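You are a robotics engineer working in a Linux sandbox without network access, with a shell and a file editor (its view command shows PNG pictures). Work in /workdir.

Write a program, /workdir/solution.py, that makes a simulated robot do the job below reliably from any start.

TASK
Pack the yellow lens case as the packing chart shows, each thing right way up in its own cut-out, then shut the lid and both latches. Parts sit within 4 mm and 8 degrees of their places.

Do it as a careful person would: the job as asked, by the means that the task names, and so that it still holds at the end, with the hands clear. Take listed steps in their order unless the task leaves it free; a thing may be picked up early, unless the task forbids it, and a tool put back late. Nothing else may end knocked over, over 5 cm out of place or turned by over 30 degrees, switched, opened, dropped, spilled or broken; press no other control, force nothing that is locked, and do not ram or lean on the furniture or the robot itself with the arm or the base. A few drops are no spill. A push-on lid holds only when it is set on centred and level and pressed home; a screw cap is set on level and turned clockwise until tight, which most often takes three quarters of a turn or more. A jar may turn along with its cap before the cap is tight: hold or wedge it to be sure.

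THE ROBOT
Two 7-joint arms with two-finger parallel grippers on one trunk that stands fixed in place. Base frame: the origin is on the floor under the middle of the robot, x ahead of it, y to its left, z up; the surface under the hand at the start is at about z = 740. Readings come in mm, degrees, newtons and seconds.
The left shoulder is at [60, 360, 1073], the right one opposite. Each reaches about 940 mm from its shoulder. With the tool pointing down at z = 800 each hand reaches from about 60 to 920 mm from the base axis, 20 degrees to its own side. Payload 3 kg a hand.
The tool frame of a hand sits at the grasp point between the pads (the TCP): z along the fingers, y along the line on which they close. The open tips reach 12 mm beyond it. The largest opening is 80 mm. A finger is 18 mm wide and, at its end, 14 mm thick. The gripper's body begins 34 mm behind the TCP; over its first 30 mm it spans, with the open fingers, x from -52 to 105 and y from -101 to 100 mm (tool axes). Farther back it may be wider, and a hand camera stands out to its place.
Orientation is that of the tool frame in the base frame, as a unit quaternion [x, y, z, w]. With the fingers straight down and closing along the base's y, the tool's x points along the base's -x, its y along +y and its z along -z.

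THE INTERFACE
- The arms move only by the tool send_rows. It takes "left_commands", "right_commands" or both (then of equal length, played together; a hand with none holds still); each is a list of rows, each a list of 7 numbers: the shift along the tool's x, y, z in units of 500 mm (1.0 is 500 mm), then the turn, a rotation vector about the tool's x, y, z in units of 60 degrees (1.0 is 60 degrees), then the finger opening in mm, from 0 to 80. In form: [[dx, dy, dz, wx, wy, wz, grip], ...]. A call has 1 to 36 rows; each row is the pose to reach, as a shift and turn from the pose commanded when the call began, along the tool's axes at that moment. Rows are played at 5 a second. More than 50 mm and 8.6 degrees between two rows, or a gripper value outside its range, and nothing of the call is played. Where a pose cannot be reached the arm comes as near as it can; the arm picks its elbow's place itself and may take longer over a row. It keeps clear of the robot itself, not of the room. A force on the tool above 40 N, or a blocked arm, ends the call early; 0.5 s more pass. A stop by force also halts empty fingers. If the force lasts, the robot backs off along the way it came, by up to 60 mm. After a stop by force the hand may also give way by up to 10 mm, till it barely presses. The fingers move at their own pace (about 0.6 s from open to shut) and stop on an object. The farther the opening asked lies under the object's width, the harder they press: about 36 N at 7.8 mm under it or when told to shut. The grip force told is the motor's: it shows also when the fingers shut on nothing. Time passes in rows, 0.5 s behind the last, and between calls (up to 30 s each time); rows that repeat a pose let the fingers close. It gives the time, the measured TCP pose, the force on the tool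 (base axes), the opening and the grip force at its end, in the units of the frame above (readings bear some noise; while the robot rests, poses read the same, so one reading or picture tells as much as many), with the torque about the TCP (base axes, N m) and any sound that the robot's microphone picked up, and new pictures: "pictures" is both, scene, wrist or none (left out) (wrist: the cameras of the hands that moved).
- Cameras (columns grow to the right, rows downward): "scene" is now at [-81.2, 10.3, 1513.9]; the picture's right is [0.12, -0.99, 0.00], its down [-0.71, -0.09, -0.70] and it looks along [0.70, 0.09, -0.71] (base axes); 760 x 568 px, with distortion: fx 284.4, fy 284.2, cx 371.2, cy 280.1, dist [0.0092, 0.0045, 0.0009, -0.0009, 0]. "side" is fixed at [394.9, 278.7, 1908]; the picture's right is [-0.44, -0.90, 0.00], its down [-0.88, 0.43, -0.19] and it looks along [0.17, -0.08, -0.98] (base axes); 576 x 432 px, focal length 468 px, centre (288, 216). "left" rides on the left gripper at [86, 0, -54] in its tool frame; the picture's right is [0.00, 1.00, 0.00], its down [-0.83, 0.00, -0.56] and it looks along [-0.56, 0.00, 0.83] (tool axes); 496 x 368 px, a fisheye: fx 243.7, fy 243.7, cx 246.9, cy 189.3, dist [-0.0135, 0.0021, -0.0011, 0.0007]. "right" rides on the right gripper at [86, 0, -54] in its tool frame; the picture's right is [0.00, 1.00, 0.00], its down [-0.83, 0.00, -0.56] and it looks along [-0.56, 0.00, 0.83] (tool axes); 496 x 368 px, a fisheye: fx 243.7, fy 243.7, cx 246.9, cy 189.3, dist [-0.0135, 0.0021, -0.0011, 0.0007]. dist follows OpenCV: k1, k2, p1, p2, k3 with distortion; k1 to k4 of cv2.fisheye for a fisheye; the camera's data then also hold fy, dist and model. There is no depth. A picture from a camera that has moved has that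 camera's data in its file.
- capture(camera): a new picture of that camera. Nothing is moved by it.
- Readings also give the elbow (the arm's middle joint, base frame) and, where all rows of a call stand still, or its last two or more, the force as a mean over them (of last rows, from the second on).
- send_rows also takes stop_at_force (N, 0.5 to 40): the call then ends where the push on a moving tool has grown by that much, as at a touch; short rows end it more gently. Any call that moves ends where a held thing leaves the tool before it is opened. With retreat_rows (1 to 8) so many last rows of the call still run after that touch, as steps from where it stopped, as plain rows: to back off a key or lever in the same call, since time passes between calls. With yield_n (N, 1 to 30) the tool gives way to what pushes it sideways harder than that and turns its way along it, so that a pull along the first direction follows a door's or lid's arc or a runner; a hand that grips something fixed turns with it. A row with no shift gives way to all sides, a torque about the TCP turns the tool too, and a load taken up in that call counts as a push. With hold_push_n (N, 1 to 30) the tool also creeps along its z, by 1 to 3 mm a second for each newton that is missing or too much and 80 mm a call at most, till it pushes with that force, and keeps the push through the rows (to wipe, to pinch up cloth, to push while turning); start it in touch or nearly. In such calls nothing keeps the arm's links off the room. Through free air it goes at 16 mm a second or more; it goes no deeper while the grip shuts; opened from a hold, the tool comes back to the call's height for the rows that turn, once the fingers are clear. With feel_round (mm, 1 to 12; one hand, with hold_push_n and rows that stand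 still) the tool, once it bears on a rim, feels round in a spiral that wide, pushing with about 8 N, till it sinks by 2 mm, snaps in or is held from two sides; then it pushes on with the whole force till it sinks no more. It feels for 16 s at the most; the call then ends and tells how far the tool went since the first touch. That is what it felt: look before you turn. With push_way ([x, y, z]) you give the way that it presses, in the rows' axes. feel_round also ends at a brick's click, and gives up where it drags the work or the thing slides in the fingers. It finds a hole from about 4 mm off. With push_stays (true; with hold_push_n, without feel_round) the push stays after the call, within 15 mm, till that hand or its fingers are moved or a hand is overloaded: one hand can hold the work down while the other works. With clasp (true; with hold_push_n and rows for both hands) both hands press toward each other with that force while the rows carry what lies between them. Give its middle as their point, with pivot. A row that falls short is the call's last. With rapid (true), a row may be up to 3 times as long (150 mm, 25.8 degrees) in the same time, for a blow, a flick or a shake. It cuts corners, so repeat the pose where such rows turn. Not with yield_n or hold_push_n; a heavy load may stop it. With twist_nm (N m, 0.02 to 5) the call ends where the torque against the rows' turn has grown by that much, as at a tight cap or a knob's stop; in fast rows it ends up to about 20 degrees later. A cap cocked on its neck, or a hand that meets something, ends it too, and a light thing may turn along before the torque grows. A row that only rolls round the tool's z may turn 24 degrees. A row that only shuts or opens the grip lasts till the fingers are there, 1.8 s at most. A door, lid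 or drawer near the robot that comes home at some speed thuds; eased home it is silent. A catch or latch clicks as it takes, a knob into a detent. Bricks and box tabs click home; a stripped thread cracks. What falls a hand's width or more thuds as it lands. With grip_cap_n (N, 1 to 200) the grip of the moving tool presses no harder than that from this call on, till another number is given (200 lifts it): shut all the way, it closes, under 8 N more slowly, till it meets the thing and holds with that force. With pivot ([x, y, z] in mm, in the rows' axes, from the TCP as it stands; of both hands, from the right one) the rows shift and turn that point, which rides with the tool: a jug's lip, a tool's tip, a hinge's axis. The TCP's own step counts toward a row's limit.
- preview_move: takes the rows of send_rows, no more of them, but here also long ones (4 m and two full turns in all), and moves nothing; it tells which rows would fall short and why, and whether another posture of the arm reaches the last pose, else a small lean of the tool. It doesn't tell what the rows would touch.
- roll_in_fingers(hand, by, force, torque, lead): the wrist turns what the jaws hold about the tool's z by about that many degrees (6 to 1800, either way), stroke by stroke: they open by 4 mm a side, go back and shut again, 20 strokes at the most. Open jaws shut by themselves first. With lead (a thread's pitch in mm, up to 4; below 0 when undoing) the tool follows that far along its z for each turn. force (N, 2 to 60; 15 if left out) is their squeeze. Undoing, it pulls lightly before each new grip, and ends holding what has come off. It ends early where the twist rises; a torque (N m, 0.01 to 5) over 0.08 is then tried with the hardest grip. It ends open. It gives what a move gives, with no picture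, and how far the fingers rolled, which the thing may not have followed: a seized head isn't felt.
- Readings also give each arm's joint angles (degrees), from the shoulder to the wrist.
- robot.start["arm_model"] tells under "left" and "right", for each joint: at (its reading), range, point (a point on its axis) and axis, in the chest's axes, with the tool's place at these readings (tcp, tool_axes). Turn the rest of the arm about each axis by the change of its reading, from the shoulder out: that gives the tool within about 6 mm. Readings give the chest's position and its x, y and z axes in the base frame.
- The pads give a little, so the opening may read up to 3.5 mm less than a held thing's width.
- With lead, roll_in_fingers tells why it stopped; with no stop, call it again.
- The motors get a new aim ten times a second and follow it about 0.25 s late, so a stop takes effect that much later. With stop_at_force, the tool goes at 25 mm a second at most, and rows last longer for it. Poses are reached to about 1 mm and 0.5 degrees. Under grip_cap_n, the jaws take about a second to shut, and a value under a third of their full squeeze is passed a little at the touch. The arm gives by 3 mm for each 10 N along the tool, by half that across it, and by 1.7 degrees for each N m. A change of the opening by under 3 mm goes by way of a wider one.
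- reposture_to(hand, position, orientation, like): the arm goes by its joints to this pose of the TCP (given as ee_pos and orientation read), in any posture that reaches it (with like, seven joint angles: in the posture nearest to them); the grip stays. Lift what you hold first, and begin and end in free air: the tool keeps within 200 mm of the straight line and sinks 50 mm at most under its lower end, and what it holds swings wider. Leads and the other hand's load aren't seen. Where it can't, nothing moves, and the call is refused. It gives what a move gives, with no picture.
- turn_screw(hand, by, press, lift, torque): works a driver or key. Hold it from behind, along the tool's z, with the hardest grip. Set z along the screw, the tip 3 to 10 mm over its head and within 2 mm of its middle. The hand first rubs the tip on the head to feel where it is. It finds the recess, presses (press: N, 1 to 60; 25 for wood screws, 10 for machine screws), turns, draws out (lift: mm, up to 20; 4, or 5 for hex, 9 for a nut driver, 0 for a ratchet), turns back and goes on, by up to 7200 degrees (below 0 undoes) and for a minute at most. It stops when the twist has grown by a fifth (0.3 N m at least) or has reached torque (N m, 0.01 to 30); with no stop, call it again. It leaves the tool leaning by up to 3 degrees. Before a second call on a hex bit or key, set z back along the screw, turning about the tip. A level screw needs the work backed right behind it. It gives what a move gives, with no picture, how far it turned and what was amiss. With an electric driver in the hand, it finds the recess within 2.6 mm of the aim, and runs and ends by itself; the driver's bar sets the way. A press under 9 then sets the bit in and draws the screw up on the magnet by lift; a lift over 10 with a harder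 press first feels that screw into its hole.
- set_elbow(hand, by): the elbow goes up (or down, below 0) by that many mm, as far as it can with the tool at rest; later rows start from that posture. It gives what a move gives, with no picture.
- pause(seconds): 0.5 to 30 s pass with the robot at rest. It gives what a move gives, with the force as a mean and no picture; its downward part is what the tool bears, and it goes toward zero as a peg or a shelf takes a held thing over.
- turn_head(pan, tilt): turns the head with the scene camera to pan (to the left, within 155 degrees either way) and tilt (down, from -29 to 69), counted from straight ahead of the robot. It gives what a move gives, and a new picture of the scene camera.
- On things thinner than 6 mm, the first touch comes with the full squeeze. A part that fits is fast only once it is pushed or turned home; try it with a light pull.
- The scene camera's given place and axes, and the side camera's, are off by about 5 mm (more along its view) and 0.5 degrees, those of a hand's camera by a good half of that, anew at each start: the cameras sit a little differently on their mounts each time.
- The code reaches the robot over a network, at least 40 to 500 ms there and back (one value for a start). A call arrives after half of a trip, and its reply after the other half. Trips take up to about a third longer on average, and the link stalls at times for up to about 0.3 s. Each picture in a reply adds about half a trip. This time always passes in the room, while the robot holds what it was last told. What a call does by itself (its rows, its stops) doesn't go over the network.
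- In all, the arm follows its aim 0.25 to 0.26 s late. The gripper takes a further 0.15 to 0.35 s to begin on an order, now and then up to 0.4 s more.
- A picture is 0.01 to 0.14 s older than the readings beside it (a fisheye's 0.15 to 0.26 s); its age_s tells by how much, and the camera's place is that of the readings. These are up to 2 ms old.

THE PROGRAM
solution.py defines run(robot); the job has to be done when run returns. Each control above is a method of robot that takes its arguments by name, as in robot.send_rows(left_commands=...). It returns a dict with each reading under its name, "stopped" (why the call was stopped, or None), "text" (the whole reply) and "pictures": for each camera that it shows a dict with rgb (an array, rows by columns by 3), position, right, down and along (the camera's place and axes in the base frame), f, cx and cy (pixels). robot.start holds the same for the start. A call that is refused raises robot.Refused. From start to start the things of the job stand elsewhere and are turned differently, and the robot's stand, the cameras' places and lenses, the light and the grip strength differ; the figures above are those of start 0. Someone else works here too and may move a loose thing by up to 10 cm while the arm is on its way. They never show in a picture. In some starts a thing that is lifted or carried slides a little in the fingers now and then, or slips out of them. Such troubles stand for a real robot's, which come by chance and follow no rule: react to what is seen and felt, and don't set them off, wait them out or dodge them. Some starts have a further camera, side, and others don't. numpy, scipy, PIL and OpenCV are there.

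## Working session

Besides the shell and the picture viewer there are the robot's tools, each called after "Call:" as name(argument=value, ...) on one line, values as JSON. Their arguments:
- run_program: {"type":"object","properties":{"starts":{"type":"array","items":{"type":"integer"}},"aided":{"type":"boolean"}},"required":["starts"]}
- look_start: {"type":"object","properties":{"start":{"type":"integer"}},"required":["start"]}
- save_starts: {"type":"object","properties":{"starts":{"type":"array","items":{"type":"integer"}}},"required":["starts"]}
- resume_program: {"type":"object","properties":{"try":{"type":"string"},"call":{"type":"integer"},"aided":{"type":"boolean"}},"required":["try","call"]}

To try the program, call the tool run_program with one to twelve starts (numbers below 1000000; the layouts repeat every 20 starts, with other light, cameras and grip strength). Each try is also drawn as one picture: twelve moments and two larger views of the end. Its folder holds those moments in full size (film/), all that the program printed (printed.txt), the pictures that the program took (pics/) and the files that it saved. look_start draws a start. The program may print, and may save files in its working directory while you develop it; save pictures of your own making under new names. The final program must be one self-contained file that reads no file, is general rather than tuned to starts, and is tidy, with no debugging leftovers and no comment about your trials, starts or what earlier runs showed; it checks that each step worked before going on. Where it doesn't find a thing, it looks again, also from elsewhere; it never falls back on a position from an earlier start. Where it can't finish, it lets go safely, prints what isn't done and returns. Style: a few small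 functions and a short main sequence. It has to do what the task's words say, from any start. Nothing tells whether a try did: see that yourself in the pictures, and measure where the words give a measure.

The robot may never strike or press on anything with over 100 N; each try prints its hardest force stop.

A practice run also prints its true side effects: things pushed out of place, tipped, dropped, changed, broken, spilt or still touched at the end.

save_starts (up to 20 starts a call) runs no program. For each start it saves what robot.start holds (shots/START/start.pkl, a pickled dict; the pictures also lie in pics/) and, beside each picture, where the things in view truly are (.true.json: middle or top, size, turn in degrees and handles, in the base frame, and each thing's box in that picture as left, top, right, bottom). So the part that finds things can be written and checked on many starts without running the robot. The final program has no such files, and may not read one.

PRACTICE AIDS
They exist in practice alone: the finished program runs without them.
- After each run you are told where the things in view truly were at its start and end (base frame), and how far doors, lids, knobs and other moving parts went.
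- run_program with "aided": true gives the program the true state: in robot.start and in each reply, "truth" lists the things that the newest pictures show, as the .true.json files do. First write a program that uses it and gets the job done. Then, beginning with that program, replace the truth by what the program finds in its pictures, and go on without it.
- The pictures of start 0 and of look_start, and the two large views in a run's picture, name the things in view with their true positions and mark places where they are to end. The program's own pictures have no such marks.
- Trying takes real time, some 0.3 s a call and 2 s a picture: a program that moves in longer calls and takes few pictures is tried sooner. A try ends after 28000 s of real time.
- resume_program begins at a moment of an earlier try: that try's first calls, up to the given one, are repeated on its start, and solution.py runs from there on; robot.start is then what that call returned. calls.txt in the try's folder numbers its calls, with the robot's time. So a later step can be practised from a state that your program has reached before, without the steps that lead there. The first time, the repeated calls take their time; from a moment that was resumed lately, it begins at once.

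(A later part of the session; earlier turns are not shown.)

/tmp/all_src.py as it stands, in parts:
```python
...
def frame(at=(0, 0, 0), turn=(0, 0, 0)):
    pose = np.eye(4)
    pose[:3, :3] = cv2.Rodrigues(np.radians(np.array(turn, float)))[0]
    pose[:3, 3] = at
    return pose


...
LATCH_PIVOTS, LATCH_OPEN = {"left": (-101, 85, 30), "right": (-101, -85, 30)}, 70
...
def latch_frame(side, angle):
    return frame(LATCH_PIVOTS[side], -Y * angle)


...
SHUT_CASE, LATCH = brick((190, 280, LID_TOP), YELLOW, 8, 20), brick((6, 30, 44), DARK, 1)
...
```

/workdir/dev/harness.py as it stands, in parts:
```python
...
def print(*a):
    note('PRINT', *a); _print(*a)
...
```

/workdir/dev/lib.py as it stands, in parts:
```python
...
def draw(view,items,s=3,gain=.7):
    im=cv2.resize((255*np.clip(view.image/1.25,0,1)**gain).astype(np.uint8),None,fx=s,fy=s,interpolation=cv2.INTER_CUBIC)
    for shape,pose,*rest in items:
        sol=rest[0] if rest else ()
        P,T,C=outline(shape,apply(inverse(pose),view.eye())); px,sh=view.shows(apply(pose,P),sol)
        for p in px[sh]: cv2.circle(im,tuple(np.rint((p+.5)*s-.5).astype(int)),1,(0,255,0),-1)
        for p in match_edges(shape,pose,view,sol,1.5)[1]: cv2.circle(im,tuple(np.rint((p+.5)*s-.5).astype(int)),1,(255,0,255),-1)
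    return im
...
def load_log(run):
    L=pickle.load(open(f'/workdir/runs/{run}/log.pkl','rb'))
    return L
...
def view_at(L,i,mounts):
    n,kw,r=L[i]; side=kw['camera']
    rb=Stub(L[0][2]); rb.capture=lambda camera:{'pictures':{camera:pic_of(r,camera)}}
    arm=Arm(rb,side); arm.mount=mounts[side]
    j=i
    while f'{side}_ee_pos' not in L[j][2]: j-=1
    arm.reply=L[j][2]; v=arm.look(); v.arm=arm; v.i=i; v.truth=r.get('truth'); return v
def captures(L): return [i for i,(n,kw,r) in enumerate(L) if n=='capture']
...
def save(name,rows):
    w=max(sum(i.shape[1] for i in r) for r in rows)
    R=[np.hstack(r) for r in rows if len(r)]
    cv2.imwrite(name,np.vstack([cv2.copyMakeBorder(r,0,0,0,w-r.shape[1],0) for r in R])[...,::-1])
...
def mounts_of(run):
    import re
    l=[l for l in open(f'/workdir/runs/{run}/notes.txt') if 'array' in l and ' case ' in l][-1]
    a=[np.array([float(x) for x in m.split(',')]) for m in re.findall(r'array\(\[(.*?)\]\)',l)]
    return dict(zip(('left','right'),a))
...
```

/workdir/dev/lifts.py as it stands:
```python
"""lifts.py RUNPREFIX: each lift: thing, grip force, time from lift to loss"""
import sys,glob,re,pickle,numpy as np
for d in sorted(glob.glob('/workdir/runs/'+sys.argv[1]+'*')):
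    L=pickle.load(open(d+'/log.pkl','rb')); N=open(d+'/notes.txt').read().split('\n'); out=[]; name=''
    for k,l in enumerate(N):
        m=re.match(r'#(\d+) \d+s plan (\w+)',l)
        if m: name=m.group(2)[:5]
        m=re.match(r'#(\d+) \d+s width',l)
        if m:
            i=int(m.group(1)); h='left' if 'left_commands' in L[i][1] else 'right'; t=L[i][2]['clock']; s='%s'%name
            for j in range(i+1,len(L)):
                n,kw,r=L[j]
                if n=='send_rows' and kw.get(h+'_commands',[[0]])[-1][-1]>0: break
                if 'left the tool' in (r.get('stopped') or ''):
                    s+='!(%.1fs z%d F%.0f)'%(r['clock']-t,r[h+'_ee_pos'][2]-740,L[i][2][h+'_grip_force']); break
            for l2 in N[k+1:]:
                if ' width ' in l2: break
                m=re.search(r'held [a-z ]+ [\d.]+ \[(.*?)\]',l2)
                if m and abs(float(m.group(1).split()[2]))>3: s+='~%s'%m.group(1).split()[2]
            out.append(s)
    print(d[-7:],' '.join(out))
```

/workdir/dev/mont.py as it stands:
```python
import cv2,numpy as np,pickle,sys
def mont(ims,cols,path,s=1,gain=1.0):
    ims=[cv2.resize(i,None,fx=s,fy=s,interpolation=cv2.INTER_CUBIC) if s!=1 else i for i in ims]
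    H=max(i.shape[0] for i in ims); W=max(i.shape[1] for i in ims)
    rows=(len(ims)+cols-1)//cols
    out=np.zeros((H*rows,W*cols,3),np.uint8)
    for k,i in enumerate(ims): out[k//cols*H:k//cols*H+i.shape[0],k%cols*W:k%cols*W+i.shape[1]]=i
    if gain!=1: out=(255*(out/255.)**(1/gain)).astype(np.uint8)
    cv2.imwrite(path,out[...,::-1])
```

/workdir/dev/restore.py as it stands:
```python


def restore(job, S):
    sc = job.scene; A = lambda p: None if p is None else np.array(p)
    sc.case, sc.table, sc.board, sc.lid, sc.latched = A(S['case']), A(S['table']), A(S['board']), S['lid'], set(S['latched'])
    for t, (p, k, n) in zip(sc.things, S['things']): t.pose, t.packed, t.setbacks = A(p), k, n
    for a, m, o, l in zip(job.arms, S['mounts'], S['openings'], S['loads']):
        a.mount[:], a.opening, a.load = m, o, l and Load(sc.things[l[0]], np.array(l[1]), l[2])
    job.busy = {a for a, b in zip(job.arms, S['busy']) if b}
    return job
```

Call:
run_program(starts=[52,53,54,55,56,57,58,59,40,47,49], aided=true)

```text
start 52: the program ran to its end; ended at 840 s after 391 calls; force stops 0; side effects: none; picture: runs/016_start52/film.png
truly, at the start (base frame, mm): wide lens middle [552.0, -169.0, 770.0], turned 163.0 degrees; portrait lens middle [583.0, 376.0, 778.0], turned -148.0 degrees; fisheye lens middle [364.0, 298.0, 765.0], turned 92.0 degrees; air blower middle [491.0, -301.0, 783.0], turned 164.0 degrees; flash unit middle [300.0, 76.0, 777.0], turned 56.0 degrees; orange battery middle [305.0, -26.0, 767.0], turned -17.0 degrees; orange battery middle [602.0, 506.0, 767.0], turned -69.0 degrees; filter wallet middle [332.0, 358.0, 769.0], turned -155.0 degrees; card holder middle [467.0, -99.0, 763.0], turned 0.0 degrees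; lens brush middle [410.0, 465.0, 751.0], turned -149.0 degrees; lens case lid middle [613.0, 98.0, 898.0], turned to 100.0 degrees (shut 0.0, open 100.0); yellow lens case middle [457.0, 98.0, 772.0], turned -90.0 degrees; packing chart middle [754.0, 391.0, 873.0], turned -89.0 degrees; right lens case latch middle [331.0, 13.0, 776.0], turned to 70.0 degrees (shut 0.0, open 70.0); left lens case latch middle [331.0, 183.0, 776.0], turned to 70.0 degrees (shut 0.0, open 70.0)
truly, at the end (base frame, mm): wide lens middle [507.0, 191.0, 800.0], turned 144.0 degrees; portrait lens middle [507.0, 115.0, 794.0], turned -124.0 degrees; fisheye lens middle [506.0, 49.0, 801.0], turned 128.0 degrees; air blower middle [507.0, -8.0, 793.0], turned 167.0 degrees; flash unit middle [420.0, 189.0, 795.0], turned 90.0 degrees; orange battery middle [440.0, 131.0, 799.0], turned -90.0 degrees; orange battery middle [441.0, 89.0, 799.0], turned -90.0 degrees; filter wallet middle [448.0, 18.0, 797.0], turned 90.0 degrees; card holder middle [400.0, 11.0, 801.0], turned 90.0 degrees; lens brush middle [392.0, 103.0, 801.0], turned 90.0 degrees; packing chart middle [754.0, 391.0, 873.0], turned -89.0 degrees; right lens case latch middle [354.0, 13.0, 800.0], turned to 0.0 degrees (shut 0.0, open 70.0); left lens case latch middle [355.0, 183.0, 800.0], turned to 0.0 degrees (shut 0.0, open 70.0)
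truly, parts that move: lens case lid turns from 0 (shut) to 100 (open) degrees: 100 at the start, -0 to 100 on the way, -0 at the end; right lens case latch turns from 0 (shut) to 70 (open) degrees: 70 at the start, 0 to 70 on the way, 0 at the end; left lens case latch turns from 0 (shut) to 70 (open) degrees: 70 at the start, 0 to 70 on the way, 0 at the end
Trying again: things have moved near the battery.

start 53: the program ran to its end; ended at 849 s after 462 calls; force stops 0; side effects: none; picture: runs/016_start53/film.png
truly, at the start (base frame, mm): wide lens middle [775.0, -66.0, 770.0], turned -152.0 degrees; portrait lens middle [661.0, 425.0, 778.0], turned -4.0 degrees; fisheye lens middle [493.0, 261.0, 765.0], turned -38.0 degrees; air blower middle [490.0, -313.0, 783.0], turned -84.0 degrees; flash unit middle [598.0, -254.0, 777.0], turned -9.0 degrees; orange battery middle [578.0, -359.0, 767.0], turned -97.0 degrees; orange battery middle [534.0, 333.0, 767.0], turned -44.0 degrees; filter wallet middle [609.0, 350.0, 769.0], turned -30.0 degrees; card holder middle [741.0, -185.0, 763.0], turned 143.0 degrees; lens brush middle [426.0, 268.0, 751.0], turned 105.0 degrees; lens case lid middle [763.0, 48.0, 898.0], turned to 100.0 degrees (shut 0.0, open 100.0); left lens case latch middle [481.0, 133.0, 776.0], turned to 70.0 degrees (shut 0.0, open 70.0); yellow lens case middle [607.0, 48.0, 772.0], turned -90.0 degrees; packing chart middle [836.0, 321.0, 873.0], turned -91.0 degrees; right lens case latch middle [481.0, -37.0, 776.0], turned to 70.0 degrees (shut 0.0, open 70.0)
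truly, at the end (base frame, mm): wide lens middle [656.0, 142.0, 800.0], turned 103.0 degrees; portrait lens middle [657.0, 65.0, 794.0], turned 8.0 degrees; fisheye lens middle [657.0, -1.0, 801.0], turned -27.0 degrees; air blower middle [656.0, -57.0, 793.0], turned -83.0 degrees; flash unit middle [571.0, 140.0, 795.0], turned 90.0 degrees; orange battery middle [590.0, 81.0, 799.0], turned -90.0 degrees; orange battery middle [592.0, 40.0, 799.0], turned -90.0 degrees; filter wallet middle [597.0, -32.0, 797.0], turned -90.0 degrees; card holder middle [548.0, -38.0, 801.0], turned -90.0 degrees; right lens case latch middle [504.0, -37.0, 800.0], turned to 0.0 degrees (shut 0.0, open 70.0); left lens case latch middle [505.0, 133.0, 800.0], turned to 0.0 degrees (shut 0.0, open 70.0)
truly, parts that move: lens case lid turns from 0 (shut) to 100 (open) degrees: 100 at the start, -0 to 100 on the way, -0 at the end; left lens case latch turns from 0 (shut) to 70 (open) degrees: 70 at the start, 0 to 70 on the way, 0 at the end; right lens case latch turns from 0 (shut) to 70 (open) degrees: 70 at the start, -0 to 70 on the way, 0 at the end
Trying again: things have moved near the battery.

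start 54: the program ran to its end; ended at 617 s after 322 calls; force stops 0; side effects: none; picture: runs/016_start54/film.png
truly, at the start (base frame, mm): wide lens middle [614.0, -135.0, 770.0], turned -143.0 degrees; portrait lens middle [495.0, 363.0, 778.0], turned 2.0 degrees; fisheye lens middle [346.0, 315.0, 765.0], turned 94.0 degrees; air blower middle [429.0, -268.0, 783.0], turned -28.0 degrees; flash unit middle [519.0, -271.0, 777.0], turned 66.0 degrees; orange battery middle [455.0, -178.0, 767.0], turned 63.0 degrees; orange battery middle [556.0, 414.0, 767.0], turned 171.0 degrees; filter wallet middle [381.0, 457.0, 769.0], turned 171.0 degrees; card holder middle [379.0, -180.0, 763.0], turned 58.0 degrees; lens brush middle [301.0, 480.0, 751.0], turned 72.0 degrees; lens case lid middle [613.0, 48.0, 898.0], turned to 100.0 degrees (shut 0.0, open 100.0); packing chart middle [730.0, 390.0, 873.0], turned -85.0 degrees; left lens case latch middle [331.0, 133.0, 776.0], turned to 70.0 degrees (shut 0.0, open 70.0); yellow lens case middle [457.0, 48.0, 772.0], turned -90.0 degrees; right lens case latch middle [331.0, -37.0, 776.0], turned to 70.0 degrees (shut 0.0, open 70.0)
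truly, at the end (base frame, mm): wide lens middle [507.0, 142.0, 800.0], turned 146.0 degrees; portrait lens middle [507.0, 65.0, 794.0], turned 11.0 degrees; fisheye lens middle [506.0, -1.0, 801.0], turned -43.0 degrees; air blower middle [506.0, -57.0, 793.0], turned -23.0 degrees; flash unit middle [421.0, 140.0, 795.0], turned 90.0 degrees; orange battery middle [441.0, 82.0, 799.0], turned 91.0 degrees; orange battery middle [441.0, 40.0, 799.0], turned -90.0 degrees; filter wallet middle [447.0, -31.0, 797.0], turned 90.0 degrees; card holder middle [399.0, -38.0, 801.0], turned 90.0 degrees; lens brush middle [391.0, 55.0, 801.0], turned -90.0 degrees; packing chart middle [730.0, 390.0, 873.0], turned -85.0 degrees; left lens case latch middle [354.0, 133.0, 800.0], turned to 0.0 degrees (shut 0.0, open 70.0); right lens case latch middle [354.0, -37.0, 800.0], turned to 0.1 degrees (shut 0.0, open 70.0)
truly, parts that move: lens case lid turns from 0 (shut) to 100 (open) degrees: 100 at the start, -0 to 100 on the way, -0 at the end; left lens case latch turns from 0 (shut) to 70 (open) degrees: 70 at the start, 0 to 70 on the way, 0 at the end; right lens case latch turns from 0 (shut) to 70 (open) degrees: 70 at the start, 0.1 to 70 on the way, 0.1 at the end

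start 55: the program ran to its end; ended at 719 s after 377 calls; force stops 0; side effects: none; picture: runs/016_start55/film.png
truly, at the start (base frame, mm): wide lens middle [792.0, -199.0, 770.0], turned 85.0 degrees; portrait lens middle [667.0, 443.0, 778.0], turned -46.0 degrees; fisheye lens middle [501.0, 212.0, 765.0], turned 6.0 degrees; air blower middle [792.0, -375.0, 783.0], turned -94.0 degrees; flash unit middle [539.0, -304.0, 777.0], turned -98.0 degrees; orange battery middle [689.0, -232.0, 767.0], turned -27.0 degrees; orange battery middle [579.0, 140.0, 767.0], turned 52.0 degrees; filter wallet middle [775.0, 384.0, 769.0], turned 63.0 degrees; card holder middle [493.0, -236.0, 763.0], turned -7.0 degrees; lens brush middle [582.0, 289.0, 751.0], turned -27.0 degrees; left lens case latch middle [481.0, 33.0, 776.0], turned to 70.0 degrees (shut 0.0, open 70.0); lens case lid middle [763.0, -52.0, 898.0], turned to 100.0 degrees (shut 0.0, open 100.0); yellow lens case middle [607.0, -52.0, 772.0], turned -90.0 degrees; right lens case latch middle [481.0, -137.0, 776.0], turned to 70.0 degrees (shut 0.0, open 70.0); packing chart middle [945.0, 289.0, 873.0], turned -94.0 degrees
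truly, at the end (base frame, mm): wide lens middle [656.0, 41.0, 800.0], turned -72.0 degrees; portrait lens middle [657.0, -35.0, 794.0], turned -10.0 degrees; fisheye lens middle [656.0, -101.0, 801.0], turned 29.0 degrees; air blower middle [657.0, -157.0, 793.0], turned -82.0 degrees; flash unit middle [570.0, 39.0, 795.0], turned -90.0 degrees; orange battery middle [591.0, -19.0, 799.0], turned -90.0 degrees; orange battery middle [591.0, -61.0, 799.0], turned 90.0 degrees; filter wallet middle [597.0, -133.0, 797.0], turned -90.0 degrees; card holder middle [549.0, -139.0, 801.0], turned 90.0 degrees; lens brush middle [541.0, -47.0, 801.0], turned -89.0 degrees; right lens case latch middle [505.0, -138.0, 800.0], turned to 0.0 degrees (shut 0.0, open 70.0); left lens case latch middle [504.0, 32.0, 800.0], turned to 0.0 degrees (shut 0.0, open 70.0)
truly, parts that move: left lens case latch turns from 0 (shut) to 70 (open) degrees: 70 at the start, 0 to 70 on the way, 0 at the end; lens case lid turns from 0 (shut) to 100 (open) degrees: 100 at the start, -0 to 100 on the way, -0 at the end; right lens case latch turns from 0 (shut) to 70 (open) degrees: 70 at the start, -0 to 70 on the way, 0 at the end
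Trying again: the right arm stopped: stopped in row 7 (right hand): the held thing left the tool; the commanded pose is now the measured one.

start 56: the program ran to its end; ended at 947 s after 427 calls; force stops 0; side effects: none; picture: runs/016_start56/film.png
truly, at the start (base frame, mm): wide lens middle [616.0, -156.0, 770.0], turned -31.0 degrees; portrait lens middle [558.0, 492.0, 778.0], turned -2.0 degrees; fisheye lens middle [612.0, 406.0, 765.0], turned -176.0 degrees; air blower middle [517.0, -271.0, 783.0], turned -92.0 degrees; flash unit middle [357.0, -131.0, 777.0], turned 35.0 degrees; orange battery middle [499.0, -349.0, 767.0], turned -142.0 degrees; orange battery middle [534.0, 296.0, 767.0], turned 20.0 degrees; filter wallet middle [599.0, 327.0, 769.0], turned 112.0 degrees; card holder middle [399.0, -209.0, 763.0], turned -139.0 degrees; lens brush middle [384.0, 318.0, 751.0], turned -103.0 degrees; lens case lid middle [663.0, 48.0, 898.0], turned to 100.0 degrees (shut 0.0, open 100.0); left lens case latch middle [381.0, 133.0, 776.0], turned to 70.0 degrees (shut 0.0, open 70.0); yellow lens case middle [507.0, 48.0, 772.0], turned -90.0 degrees; packing chart middle [846.0, 342.0, 873.0], turned -91.0 degrees; right lens case latch middle [381.0, -37.0, 776.0], turned to 70.0 degrees (shut 0.0, open 70.0)
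truly, at the end (base frame, mm): wide lens middle [556.0, 142.0, 800.0], turned -64.0 degrees; portrait lens middle [558.0, 67.0, 794.0], turned 4.0 degrees; fisheye lens middle [557.0, 0.0, 801.0], turned -150.0 degrees; air blower middle [557.0, -57.0, 793.0], turned -88.0 degrees; flash unit middle [470.0, 141.0, 795.0], turned 90.0 degrees; orange battery middle [490.0, 41.0, 799.0], turned -90.0 degrees; orange battery middle [491.0, 82.0, 799.0], turned -90.0 degrees; filter wallet middle [498.0, -32.0, 797.0], turned 90.0 degrees; card holder middle [448.0, -38.0, 801.0], turned -90.0 degrees; left lens case latch middle [405.0, 133.0, 800.0], turned to 0.0 degrees (shut 0.0, open 70.0); right lens case latch middle [405.0, -37.0, 800.0], turned to 0.1 degrees (shut 0.0, open 70.0)
truly, parts that move: lens case lid turns from 0 (shut) to 100 (open) degrees: 100 at the start, -0 to 100 on the way, -0 at the end; left lens case latch turns from 0 (shut) to 70 (open) degrees: 70 at the start, 0 to 70 on the way, 0 at the end; right lens case latch turns from 0 (shut) to 70 (open) degrees: 70 at the start, 0.1 to 70 on the way, 0.1 at the end
Trying again: the left arm stopped: stopped in row 7 (left hand): the held thing left the tool; the commanded pose is now the measured one.
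Trying again: things have moved near the battery.

start 57: the program ran to its end; ended at 639 s after 362 calls; force stops 0; side effects: none; picture: runs/016_start57/film.png
truly, at the start (base frame, mm): wide lens middle [445.0, -134.0, 770.0], turned 120.0 degrees; portrait lens middle [452.0, 384.0, 778.0], turned -61.0 degrees; fisheye lens middle [425.0, 287.0, 765.0], turned -100.0 degrees; air blower middle [406.0, -267.0, 783.0], turned -85.0 degrees; flash unit middle [347.0, -154.0, 777.0], turned 73.0 degrees; orange battery middle [524.0, -367.0, 767.0], turned 124.0 degrees; orange battery middle [628.0, 300.0, 767.0], turned -27.0 degrees; filter wallet middle [621.0, 219.0, 769.0], turned 88.0 degrees; card holder middle [292.0, -9.0, 763.0], turned -67.0 degrees; lens brush middle [361.0, 527.0, 751.0], turned -164.0 degrees; lens case lid middle [613.0, 98.0, 898.0], turned to 100.0 degrees (shut 0.0, open 100.0); packing chart middle [813.0, 384.0, 873.0], turned -94.0 degrees; left lens case latch middle [331.0, 183.0, 776.0], turned to 70.0 degrees (shut 0.0, open 70.0); yellow lens case middle [457.0, 98.0, 772.0], turned -90.0 degrees
truly, at the end (base frame, mm): wide lens middle [505.0, 190.0, 800.0], turned 90.0 degrees; portrait lens middle [507.0, 114.0, 794.0], turned -42.0 degrees; fisheye lens middle [508.0, 48.0, 801.0], turned -52.0 degrees; air blower middle [508.0, -9.0, 793.0], turned 135.0 degrees; flash unit middle [419.0, 186.0, 795.0], turned 91.0 degrees; orange battery middle [442.0, 129.0, 799.0], turned 91.0 degrees; orange battery middle [442.0, 88.0, 799.0], turned 91.0 degrees; card holder middle [402.0, 8.0, 801.0], turned -89.0 degrees; lens brush middle [392.0, 100.0, 801.0], turned 91.0 degrees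; right lens case latch middle [356.0, 9.0, 800.0], turned to 0.0 degrees (shut 0.0, open 70.0); left lens case latch middle [354.0, 179.0, 800.0], turned to 0.0 degrees (shut 0.0, open 70.0)
truly, parts that move: lens case lid turns from 0 (shut) to 100 (open) degrees: 100 at the start, -0 to 100 on the way, -0 at the end; left lens case latch turns from 0 (shut) to 70 (open) degrees: 70 at the start, -0 to 70 on the way, 0 at the end; right lens case latch turns from 0 (shut) to 70 (open) degrees: 70 at the start, 0 to 70 on the way, 0 at the end

start 58: the program ran to its end; ended at 700 s after 355 calls; force stops 0; side effects: none; picture: runs/016_start58/film.png
truly, at the start (base frame, mm): wide lens middle [758.0, -102.0, 770.0], turned 104.0 degrees; portrait lens middle [638.0, 490.0, 778.0], turned 109.0 degrees; fisheye lens middle [489.0, 364.0, 765.0], turned -145.0 degrees; air blower middle [621.0, -330.0, 783.0], turned -54.0 degrees; flash unit middle [678.0, -44.0, 777.0], turned -174.0 degrees; orange battery middle [417.0, -256.0, 767.0], turned 46.0 degrees; orange battery middle [508.0, 551.0, 767.0], turned 49.0 degrees; filter wallet middle [750.0, 314.0, 769.0], turned 141.0 degrees; card holder middle [461.0, -135.0, 763.0], turned 18.0 degrees; lens brush middle [496.0, 502.0, 751.0], turned 7.0 degrees; left lens case latch middle [431.0, 233.0, 776.0], turned to 70.0 degrees (shut 0.0, open 70.0); lens case lid middle [713.0, 148.0, 898.0], turned to 100.0 degrees (shut 0.0, open 100.0); right lens case latch middle [431.0, 63.0, 776.0], turned to 70.0 degrees (shut 0.0, open 70.0); yellow lens case middle [557.0, 148.0, 772.0], turned -90.0 degrees
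truly, at the end (base frame, mm): wide lens middle [607.0, 241.0, 800.0], turned 98.0 degrees; portrait lens middle [608.0, 164.0, 794.0], turned 115.0 degrees; fisheye lens middle [607.0, 98.0, 801.0], turned -115.0 degrees; air blower middle [606.0, 42.0, 793.0], turned -44.0 degrees; flash unit middle [521.0, 239.0, 795.0], turned -90.0 degrees; orange battery middle [541.0, 181.0, 799.0], turned 90.0 degrees; orange battery middle [542.0, 139.0, 799.0], turned 90.0 degrees; filter wallet middle [546.0, 67.0, 797.0], turned 90.0 degrees; card holder middle [499.0, 61.0, 801.0], turned 89.0 degrees; lens brush middle [492.0, 153.0, 801.0], turned -90.0 degrees; right lens case latch middle [454.0, 63.0, 800.0], turned to 0.1 degrees (shut 0.0, open 70.0); left lens case latch middle [455.0, 233.0, 800.0], turned to 0.0 degrees (shut 0.0, open 70.0)
truly, parts that move: left lens case latch turns from 0 (shut) to 70 (open) degrees: 70 at the start, 0 to 70 on the way, 0 at the end; lens case lid turns from 0 (shut) to 100 (open) degrees: 100 at the start, -0 to 100 on the way, -0 at the end; right lens case latch turns from 0 (shut) to 70 (open) degrees: 70 at the start, 0.1 to 70 on the way, 0.1 at the end

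start 59: the program ran to its end; ended at 1150 s after 622 calls; force stops 1, the hardest at 40 N; side effects: none; picture: runs/016_start59/film.png
truly, at the start (base frame, mm): wide lens middle [630.0, -196.0, 770.0], turned -140.0 degrees; portrait lens middle [719.0, 540.0, 778.0], turned 18.0 degrees; fisheye lens middle [619.0, 270.0, 765.0], turned 23.0 degrees; air blower middle [686.0, -427.0, 783.0], turned -17.0 degrees; flash unit middle [462.0, 49.0, 777.0], turned 106.0 degrees; orange battery middle [552.0, -193.0, 767.0], turned -9.0 degrees; orange battery middle [435.0, 263.0, 767.0], turned -91.0 degrees; filter wallet middle [540.0, 488.0, 769.0], turned -65.0 degrees; card holder middle [774.0, -95.0, 763.0], turned 52.0 degrees; lens brush middle [772.0, 149.0, 751.0], turned -30.0 degrees; right lens case latch middle [481.0, -37.0, 776.0], turned to 70.0 degrees (shut 0.0, open 70.0); left lens case latch middle [481.0, 133.0, 776.0], turned to 70.0 degrees (shut 0.0, open 70.0); lens case lid middle [763.0, 48.0, 898.0], turned to 100.0 degrees (shut 0.0, open 100.0); yellow lens case middle [607.0, 48.0, 772.0], turned -90.0 degrees
truly, at the end (base frame, mm): wide lens middle [658.0, 142.0, 800.0], turned -172.0 degrees; portrait lens middle [658.0, 66.0, 794.0], turned 56.0 degrees; fisheye lens middle [658.0, 0.0, 801.0], turned 35.0 degrees; air blower middle [659.0, -58.0, 793.0], turned -7.0 degrees; flash unit middle [574.0, 140.0, 795.0], turned 90.0 degrees; orange battery middle [594.0, 39.0, 799.0], turned -90.0 degrees; orange battery middle [593.0, 82.0, 799.0], turned -90.0 degrees; filter wallet middle [600.0, -32.0, 797.0], turned -90.0 degrees; card holder middle [774.0, -95.0, 763.0], turned 52.0 degrees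; lens brush middle [804.0, 147.0, 748.0], turned -33.0 degrees; left lens case latch middle [481.0, 133.0, 776.0], turned to 70.0 degrees (shut 0.0, open 70.0); right lens case latch middle [481.0, -37.0, 776.0], turned to 70.0 degrees (shut 0.0, open 70.0)
truly, parts that move: right lens case latch turns from 0 (shut) to 70 (open) degrees: 70 at the start, 70 to 70 on the way, 70 at the end; left lens case latch turns from 0 (shut) to 70 (open) degrees: 70 at the start, 70 to 70 on the way, 70 at the end; lens case lid turns from 0 (shut) to 100 (open) degrees: 100 at the start, -0 to 100 on the way, -0 at the end
Trying again: things have moved near the battery.
Trying again: the left arm stopped: stopped in row 7 (left hand): the held thing left the tool; the commanded pose is now the measured one.
Trying again: the left arm stopped: stopped (left hand): the force on the tool passed its limit at 40 N (the readings are from after the stop); the commanded pose is now the measured one.
Trying again: the case does not show clearly.
Trying again: the case does not show clearly.
Trying again: the case does not show clearly.
Trying again: the case does not show clearly.
Trying again: the case does not show clearly.
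Trying again: the case does not show clearly.
Trying again: the case does not show clearly.
Trying again: the case does not show clearly.
Trying again: the case does not show clearly.
Trying again: the case does not show clearly.
Trying again: the case does not show clearly.
Trying again: the case does not show clearly.
Trying again: the case does not show clearly.
Trying again: the case does not show clearly.
Trying again: the case does not show clearly.
Trying again: the case does not show clearly.
Trying again: the case does not show clearly.
Not done: the case does not show clearly.

start 40: the program ran to its end; ended at 663 s after 338 calls; force stops 0; side effects: none; picture: runs/016_start40/film.png
truly, at the start (base frame, mm): wide lens middle [764.0, -128.0, 770.0], turned 77.0 degrees; portrait lens middle [822.0, 296.0, 778.0], turned -19.0 degrees; fisheye lens middle [716.0, 316.0, 765.0], turned 21.0 degrees; air blower middle [718.0, -215.0, 783.0], turned 171.0 degrees; flash unit middle [530.0, -131.0, 777.0], turned -6.0 degrees; orange battery middle [618.0, -97.0, 767.0], turned 17.0 degrees; orange battery middle [539.0, 421.0, 767.0], turned -142.0 degrees; filter wallet middle [838.0, 462.0, 769.0], turned -143.0 degrees; card holder middle [728.0, -325.0, 763.0], turned -157.0 degrees; lens brush middle [726.0, 520.0, 751.0], turned -56.0 degrees; left lens case latch middle [531.0, 183.0, 776.0], turned to 70.0 degrees (shut 0.0, open 70.0); right lens case latch middle [531.0, 13.0, 776.0], turned to 70.0 degrees (shut 0.0, open 70.0); yellow lens case middle [657.0, 98.0, 772.0], turned -90.0 degrees; lens case lid middle [813.0, 98.0, 898.0], turned to 100.0 degrees (shut 0.0, open 100.0)
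truly, at the end (base frame, mm): wide lens middle [708.0, 191.0, 800.0], turned 62.0 degrees; portrait lens middle [708.0, 116.0, 794.0], turned 7.0 degrees; fisheye lens middle [707.0, 49.0, 801.0], turned 27.0 degrees; air blower middle [707.0, -6.0, 793.0], turned 166.0 degrees; flash unit middle [621.0, 189.0, 795.0], turned 90.0 degrees; orange battery middle [641.0, 90.0, 799.0], turned -91.0 degrees; filter wallet middle [647.0, 18.0, 797.0], turned 90.0 degrees; card holder middle [600.0, 12.0, 801.0], turned -90.0 degrees; lens brush middle [593.0, 104.0, 801.0], turned -90.0 degrees
truly, parts that move: left lens case latch turns from 0 (shut) to 70 (open) degrees: 70 at the start, -0 to 70 on the way, 0 at the end; right lens case latch turns from 0 (shut) to 70 (open) degrees: 70 at the start, 0 to 70 on the way, 0 at the end; lens case lid turns from 0 (shut) to 100 (open) degrees: 100 at the start, -0 to 100 on the way, -0 at the end

start 47: the program ran to its end; ended at 596 s after 316 calls; force stops 0; side effects: none; picture: runs/016_start47/film.png
truly, at the start (base frame, mm): wide lens middle [826.0, -238.0, 770.0], turned 12.0 degrees; portrait lens middle [724.0, 450.0, 778.0], turned -154.0 degrees; fisheye lens middle [707.0, 318.0, 765.0], turned -105.0 degrees; air blower middle [600.0, -274.0, 783.0], turned 143.0 degrees; flash unit middle [519.0, -205.0, 777.0], turned 17.0 degrees; orange battery middle [669.0, -301.0, 767.0], turned 65.0 degrees; orange battery middle [533.0, 223.0, 767.0], turned 165.0 degrees; filter wallet middle [556.0, 337.0, 769.0], turned -177.0 degrees; card holder middle [521.0, -467.0, 763.0], turned 45.0 degrees; lens brush middle [527.0, 420.0, 751.0], turned -91.0 degrees; left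 lens case latch middle [531.0, 83.0, 776.0], turned to 70.0 degrees (shut 0.0, open 70.0); lens case lid middle [813.0, -2.0, 898.0], turned to 100.0 degrees (shut 0.0, open 100.0); yellow lens case middle [657.0, -2.0, 772.0], turned -90.0 degrees; right lens case latch middle [531.0, -87.0, 776.0], turned to 70.0 degrees (shut 0.0, open 70.0)
truly, at the end (base frame, mm): wide lens middle [707.0, 91.0, 800.0], turned -41.0 degrees; portrait lens middle [707.0, 15.0, 794.0], turned -140.0 degrees; fisheye lens middle [707.0, -51.0, 801.0], turned -73.0 degrees; air blower middle [707.0, -108.0, 793.0], turned 168.0 degrees; flash unit middle [622.0, 89.0, 795.0], turned 90.0 degrees; orange battery middle [642.0, -11.0, 799.0], turned 90.0 degrees; orange battery middle [642.0, 31.0, 799.0], turned -90.0 degrees; filter wallet middle [647.0, -82.0, 797.0], turned 90.0 degrees; card holder middle [600.0, -89.0, 801.0], turned 90.0 degrees; lens brush middle [592.0, 4.0, 801.0], turned -90.0 degrees; left lens case latch middle [555.0, 83.0, 800.0], turned to 0.0 degrees (shut 0.0, open 70.0)
truly, parts that move: left lens case latch turns from 0 (shut) to 70 (open) degrees: 70 at the start, 0 to 70 on the way, 0 at the end; lens case lid turns from 0 (shut) to 100 (open) degrees: 100 at the start, -0 to 100 on the way, -0 at the end; right lens case latch turns from 0 (shut) to 70 (open) degrees: 70 at the start, 0.1 to 70 on the way, 0.1 at the end

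start 49: the program ran to its end; ended at 655 s after 379 calls; force stops 0; side effects: none; picture: runs/016_start49/film.png
truly, at the start (base frame, mm): wide lens middle [700.0, -287.0, 770.0], turned 175.0 degrees; portrait lens middle [727.0, 426.0, 778.0], turned 109.0 degrees; fisheye lens middle [755.0, 252.0, 765.0], turned -126.0 degrees; air blower middle [794.0, -394.0, 783.0], turned 80.0 degrees; flash unit middle [609.0, -346.0, 777.0], turned -168.0 degrees; orange battery middle [599.0, -261.0, 767.0], turned 80.0 degrees; orange battery middle [587.0, 338.0, 767.0], turned 147.0 degrees; filter wallet middle [648.0, 471.0, 769.0], turned 95.0 degrees; card holder middle [538.0, -239.0, 763.0], turned 73.0 degrees; lens brush middle [599.0, 287.0, 751.0], turned 6.0 degrees; left lens case latch middle [531.0, 133.0, 776.0], turned to 70.0 degrees (shut 0.0, open 70.0); lens case lid middle [813.0, 48.0, 898.0], turned to 100.0 degrees (shut 0.0, open 100.0); right lens case latch middle [531.0, -37.0, 776.0], turned to 70.0 degrees (shut 0.0, open 70.0); yellow lens case middle [657.0, 48.0, 772.0], turned -90.0 degrees
truly, at the end (base frame, mm): wide lens middle [707.0, 142.0, 800.0], turned 178.0 degrees; portrait lens middle [707.0, 66.0, 794.0], turned 134.0 degrees; fisheye lens middle [706.0, -1.0, 801.0], turned -99.0 degrees; air blower middle [706.0, -56.0, 793.0], turned 101.0 degrees; flash unit middle [621.0, 140.0, 795.0], turned -90.0 degrees; orange battery middle [640.0, 40.0, 799.0], turned 90.0 degrees; orange battery middle [640.0, 82.0, 799.0], turned 90.0 degrees; filter wallet middle [646.0, -32.0, 797.0], turned 90.0 degrees; card holder middle [598.0, -37.0, 801.0], turned 90.0 degrees; lens brush middle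 [591.0, 54.0, 801.0], turned -90.0 degrees
truly, parts that move: left lens case latch turns from 0 (shut) to 70 (open) degrees: 70 at the start, 0 to 70 on the way, 0 at the end; lens case lid turns from 0 (shut) to 100 (open) degrees: 100 at the start, -0 to 100 on the way, -0 at the end; right lens case latch turns from 0 (shut) to 70 (open) degrees: 70 at the start, -0 to 70 on the way, 0 at the end
Trying again: the right arm stopped: stopped in row 7 (right hand): the held thing left the tool; the commanded pose is now the measured one.
```

```bash
cd /workdir; python3 dev/sum.py 016 700 | sed -E "s/\{.*\} //"; python3 dev/lifts.py 016 | grep -E '!|~'
```

```text
== 016_start40 felt 1

== 016_start47 felt 1
#43 find portrait lens 0.54 [61.2 452. 38.]; #158 case 0.47 [-0.8 0.1 0.] [-0. 0. -0.5]; #227 seated battery 0.83 [-2.1 -0.7 5.4] [-0.3 -0.4 -0.1]
== 016_start49 felt 2
#137 STOP ): the held thing left the too; #157 anyhow wide lens 0.80 [40.7 -333.8 30.] [0. 0. 1.]; #167 anyhow wide lens 0.83 [40.5 -333.4 30.] [0. 0. 1.]
== 016_start52 felt 4
#173 held card holder 0.90 [-0.3 -0. -3.3] [-0. -0.2 -0.] 0.90 0.90; #230 follow battery 0.00 0.16 0.00 [0. 0. 0.]; #230 PRINT things have moved near the battery.; #248 anyhow battery 0.90 [-20.2 33.4 61.4] [0. 0. 1.]; #256 anyhow battery 0.89 [-20.7 31.4 61.8] [0. 0.1 1.]; #321 anyhow battery 0.85 [-158.1 -124.3 27.] [0. 0. 1.]; #330 anyhow battery 0.87 [-158.4 -124. 27.] [0. 0. -1.]
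== 016_start53 felt 2
#42 find wide lens 0.44 [163.8 -113.4 30.]; #42 find wide lens 0.44 [163.8 -113.5 30.]; #61 find wide lens 0.51 [163.8 -113.9 30.]; #136 case 0.56 [-0.9 -0.5 0.] [-0. 0. -0.5]; #211 seated battery 0.84 [-1.7 0.4 5.9] [-0.2 -0.4 -0.1]; #214 follow battery 0.00 0.15 0.00 [0. 0. 0.]; #214 PRINT things have moved near the battery.; #231 anyhow battery 0.89 [-19.1 33.8 62.9] [0. -0. -1.]; #239 anyhow battery 0.85 [-20. 35.3 62.8] [0. -0. 1.]; #252 held battery 0.74 [2.5 -0.5 -2.9] [-0.5 -5.7 0.6] 0.55 0.74; #258 seated battery 0.79 [-1.4 0.2 5.1] [0.4 -0.3 0.5]; #312 case 0.55 [-0. 1.6 0.] [-0. 0. -0.1]; #352 case 0.78 [0.6 -1.4 -0.] [-0. 0. 0.2]; #361 case 0.77 [0. -2.5 0.] [-0. 0. 0.1]; #382 an
== 016_start54 felt 2
#133 case 0.57 [-0.3 0.1 0.] [-0. 0. -0.2]; #226 seated battery 0.86 [-2.2 0.5 6.1] [-0.4 -0.5 0.6]
== 016_start55 felt 1
#145 STOP ): the held thing left the too; #164 anyhow card holder 0.90 [-117.7 -183.4 23.] [0. -0. 1.]; #173 anyhow card holder 0.93 [-118.1 -183. 23.] [-0. 0. 1.]; #317 case 0.66 [1. -2.8 0.] [0. -0. 0.]; #325 case 0.64 [-0.4 2. 0.] [0. -0. 0.2]; #325 seated wide lens 0.52 [-1. -0.3 0.4] [0.2 -0.5 0.]
== 016_start56 felt 2
#42 find fisheye lens 0.53 [99.2 358.5 25.]; #218 STOP ): the held thing left the too; #237 anyhow battery 0.93 [79.8 254.9 10.] [-1. 0.1 0.]; #249 anyhow battery 0.90 [79.9 254.9 10.] [-1. 0.1 -0.]; #251 follow battery 0.00 0.15 0.00 [0. 0. 0.]; #251 PRINT things have moved near the battery.; #268 anyhow battery 0.75 [-13. -396.7 27.] [-0. 0. -1.]; #280 anyhow battery 0.89 [-13.8 -397.8 27.] [0. -0. 1.]
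== 016_start57 felt 3
#62 case 0.81 [0.9 -1.8 -0.] [-0. 0. 0.4]; #172 case 0.79 [-1.2 1.4 0.] [-0. 0. 0.6]; #194 case 0.81 [1.5 -0.5 0.] [-0. 0. 0.7]; #229 seated battery 0.84 [-2. -0.7 5.3] [-0.4 -0.5 0.5]; #276 case 0.58 [0. -0.7 0.] [-0. 0. 0.7]; #308 case 0.57 [-2.2 -1.2 0.] [-0. 0. 0.9]; #322 case 0.81 [1.9 -0. 0.] [-0. 0. 0.7]
== 016_start58 felt 0
#42 find wide lens 0.52 [194.2 -250.6 30.]
== 016_start59 felt 2
#42 find lens brush 0.47 [158.8 100.4 11.]; #109 held portrait lens 0.73 [-0.3 -0.4 -5.9] [0.2 -0.5 0.] 0.73 0.74; #185 seated battery 0.84 [-2.6 0. 5.3] [-0.2 -0.6 0.2]; #188 follow battery 0.00 0.14 0.00 [0. 0. 0.]; #188 PRINT things have moved near the battery.; #205 anyhow battery 0.79 [-60.6 -240. 27.] [0. -0. 1.]; #217 anyhow battery 0.89 [-60.8 -240.7 27.] [-0. -0. -1.]; #235 seated battery 0.83 [-1.8 -0.7 4.8] [0.2 -0.3 0.6]; #280 STOP ): the held thing left the too; #309 STOP stopped (left hand): the force on the tool passed its limit at 40 N (t; #309 PRINT the left arm stopped: stopped (left hand): the force on the ; #330 case 0.01 [1.3 6.1 0.] [-0. -0. -0.6]; #330 PRINT the case d
start49 air fishe portr wide!(2.0s z157 F25) wide card filte batte lens batte flash
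start52 air fishe portr wide lens card~-3.3 filte batte batte flash batte
start55 air fishe portr lens card!(2.1s z141 F31) card filte batte batte flash wide
start56 air fishe portr wide lens card filte batte!(2.6s z160 F27) batte flash batte batte
start59 air fishe portr~-5.9 wide filte batte batte flash lens!(2.5s z133 F23)
```

```bash
cd /workdir; cat > dev/n.sh <<'EOF'
#!/bin/bash
sed -E 's/ +/ /g; s/\[ /[/g; s/ \]/]/g; s/; the commanded.*//; s/ [0-9]+s / /' /workdir/runs/$1/notes.txt | awk -v a=$2 -v b=$3 '{k=substr($1,2)+0; if(k>=a&&k<=b) print}' | cut -c1-160
EOF
chmod +x dev/n.sh; dev/n.sh 016_start59 270 400 | grep -v follow | head -40
```

```text
#276 near lens brush 0.78 [0. 0.3 -0.] False
#278 near lens brush 0.76 [-0.6 -0.1 -0.] False
#279 width 15.70 16.00
#280 STOP stopped in row 7 (left hand): the held thing left the tool
#288 lead None [-2.2, 2.2, 2.9] 59.90
#290 PRINT Trying again: the left arm stopped: stopped in row 7 (left hand): the held thing left the tool
#309 STOP stopped (left hand): the force on the tool passed its limit at 40 N (the readings are from after the stop)
#309 PRINT Trying again: the left arm stopped: stopped (left hand): the force on the tool passed its limit at 40 N (the readings are from after the stop)
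#323 heard: thud
#330 case 0.01 [1.3 6.1 0.] [-0. -0. -0.6]
#330 PRINT Trying again: the case does not show clearly.
#347 case 0.01 [1.5 6.6 -0.] [-0. -0. -0.7]
#347 PRINT Trying again: the case does not show clearly.
#364 case 0.01 [1.3 6.4 0.] [-0. -0. -0.7]
#364 PRINT Trying again: the case does not show clearly.
#381 case 0.01 [1.9 6.2 0.] [-0. -0. -0.7]
#381 PRINT Trying again: the case does not show clearly.
#398 case 0.01 [0.9 6.3 -0.] [-0. -0. -0.6]
#398 PRINT Trying again: the case does not show clearly.
```

```bash
cd /workdir; cat > dev/calls.py <<'EOF'
"""calls.py RUN a b [q]: poses in the case's frame"""
import pickle,sys,numpy as np
from scipy.spatial.transform import Rotation as R
np.set_printoptions(precision=0,suppress=True,linewidth=200)
L=pickle.load(open('/workdir/runs/'+sys.argv[1]+'/log.pkl','rb')); a=int(sys.argv[2]); b=int(sys.argv[3])
for i,(n,kw,r) in enumerate(L):
    if a<=i<=b:
        h=kw.get('hand') or ('left' if 'left_commands' in kw else 'right')
        if n!='capture':
            c=np.array(r['state']['table'])[:3,3] if r.get('state') and r['state']['table'] else 0
            m=R.from_quat(r[h+'_orientation']).as_matrix()
            print(i,n[:4],h[0],{k:v for k,v in kw.items() if k in('stop_at_force','hold_push_n')} or '',r[h+'_ee_pos']-c,'y%.0f t%.0f'%(np.degrees(np.arctan2(-m[0,1],m[1,1])),np.degrees(np.arctan2(m[2,0],-m[2,2]))),'F',np.array(r[h+'_ft_force']),'w%.0f'%r[h+'_grip_width'],*(['q',np.array(r[h+'_joint angles'])] if len(sys.argv)>4 else []),(r['stopped'] or '')[:40])
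        else: print(i,n)
EOF
python3 dev/calls.py 016_start59 301 324 q; dev/n.sh 016_start59 300 320 | grep REF
```

```text
301 repo l  [ 84.   1. 340.] y-0 t-15 F [-1. -0. -0.] w12 q [ 26.  21.   2.  93. -10.  53.  32.] 
302 repo l  [ 85.   1. 263.] y-0 t-15 F [ 1. -1. -1.] w12 q [ 26.  25.   2.  98. -11.  44.  34.] 
303 capture
304 repo l  [ 84.   0. 340.] y0 t-15 F [-1.  1.  0.] w12 q [ 26.  21.   2.  92. -10.  53.  32.] 
305 repo l  [139.   1. 340.] y-70 t-0 F [-0. -0.  0.] w12 q [ 23.  45.   2.  51.  -1.  84. -45.] 
306 repo l  [140.   0. 285.] y-70 t-1 F [ 0. -1. 22.] w12 q [ 23.  43.   2.  62.  -2.  74. -45.] 
307 capture
308 repo l  [ -1.   1. 274.] y-70 t-0 F [-3.  1.  8.] w11 q [ 28.  18.   2. 104.  -1.  58. -40.] 
309 repo l  [  0.  -9. 271.] y-86 t6 F [ 0.  0. -0.] w14 q [ 31.  20.   1. 100.  -8.  62. -50.] stopped (left hand): the force on the to
310 repo l  [-64. 133. 291.] y-57 t4 F [-0. -0.  0.] w11 q [ 25.  -1.  -4. 125.  -4.  58. -33.] 
311 repo l  [-129.  277.  311.] y-29 t2 F [0. 1. 1.] w11 q [  5. -19.   0. 142.  -2.  59. -22.] 
312 repo l  [-193.  420.  330.] y-0 t-0 F [-0.  1.  1.] w11 q [-16. -31.  -1. 149.  -0.  62. -16.] 
313 repo r  [-120. -296.  306.] y-25 t5 F [-0. -1.  0.] w80 q [ 12. -13.   1. 136.   4.  61.  36.] 
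314 repo r  [ -51. -177.  285.] y-47 t10 F [-1.  0.  0.] w80 q [ 16.   6.   6. 118.  10.  61.  64.] 
315 repo r  [ 19. -60. 263.] y-70 t15 F [-0.  0.  2.] w80 q [26. 24.  2. 97. 16. 58. 89.] 
316 capture
317 repo r  [ -0.  -9. 270.] y0 t0 F [1. 1. 1.] w80 q [35. 27.  1. 90. -0. 63. 36.] 
318 capture
319 repo r  [ -0.  -9. 270.] y70 t0 F [-0. -0. -0.] w80 q [ 36.  26.   0.  91.  -0.  63. -34.] 
320 capture
321 repo r  [ -0.  -9. 270.] y140 t0 F [-0.  0.  1.] w80 q [  33.   26.    4.   91.   -2.   62. -103.] 
322 capture
323 repo r  [-40. -20. 200.] y0 t10 F [ 0. -0. -0.] w80 q [36. 29. -1. 96.  7. 63. 32.] 
324 capture
```

```bash
cd /workdir; grep -h " shut " runs/016*/notes.txt | sed -E 's/ +/ /g' | awk '{print $4,$5,$6,$7,$8,$NF}' | tr '\n' ';' | cut -c1-1100; cat > /tmp/t26.py <<'EOF'
import sys; sys.path.insert(0,'/workdir/dev')
from lib import *
rows=[]
for run in ('016_start52','016_start47'):
    L=load_log(run); m=mounts_of(run); r=[]
    for i in captures(L)[-3:]:
        v=view_at(L,i,m); case=np.array(L[i][2]['state']['case'])
        r+=[draw(v,[(SHUT_CASE,case@frame(Z*54))]+[(LATCH,case@latch_frame(s,0)@frame((-2,0,34))) for s in LATCH_PIVOTS],1)]
    rows.append(r)
save('/tmp/a.png',rows)
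EOF
python3 /tmp/t26.py
```

```text
0.83 [ 1.3 0.1 54. 0.2];0.72 [ 0.2 1.3 54. 0.1];0.74 [ 1.1 1.3 54. -0.3];0.84 [ 1.1 -0.2 54. -0.3];0.76 [ 1. -0.7 54. 0.5];0.72 [-0. -1.1 54. ] 0.];0.75 [-0.9 0. 54. ] -0.3];0.80 [ 0.9 -0.2 54. 0.5];0.71 [-1.4 1.1 54. ] -0.3];0.82 [ 1.3 0.7 54. -0.2];0.78 [ 0.2 -0.4 54. 0.4];0.73 [ 0.4 -1. 54. 0.7];0.76 [ 0.2 -1.7 54. 0.2];0.79 [ 0.7 -0.7 54. 0.1];0.70 [-1. -1.1 54. ] -0.1];0.80 [ 1. -0.2 54. 0.];0.74 [ 0.7 -0.1 54. -0.2];0.73 [-0.2 -0.4 54. ] 0.3];0.80 [ 1. 0.8 54. 0.4];0.79 [ 0.3 0.5 54. 0.6];0.75 [-1. 0.1 54. ] 0.7];0.81 [ 0.9 0.7 54. -0.1];0.77 [ 1.1 1.1 54. -0.5];0.73 [ 0.3 1.3 54. -0.5];0.81 [-0.2 0.3 54. ] 0.8];0.76 [-0.6 -0.5 54. ] 1.5];0.74 [-0.7 -0.6 54. ] 1.];0.79 [ 1. 0.8 54. -1.3];0.71 [-0.3 -1. 54. ] -0.5];0.74 [ 0.7 -0.9 54. -0.];
```

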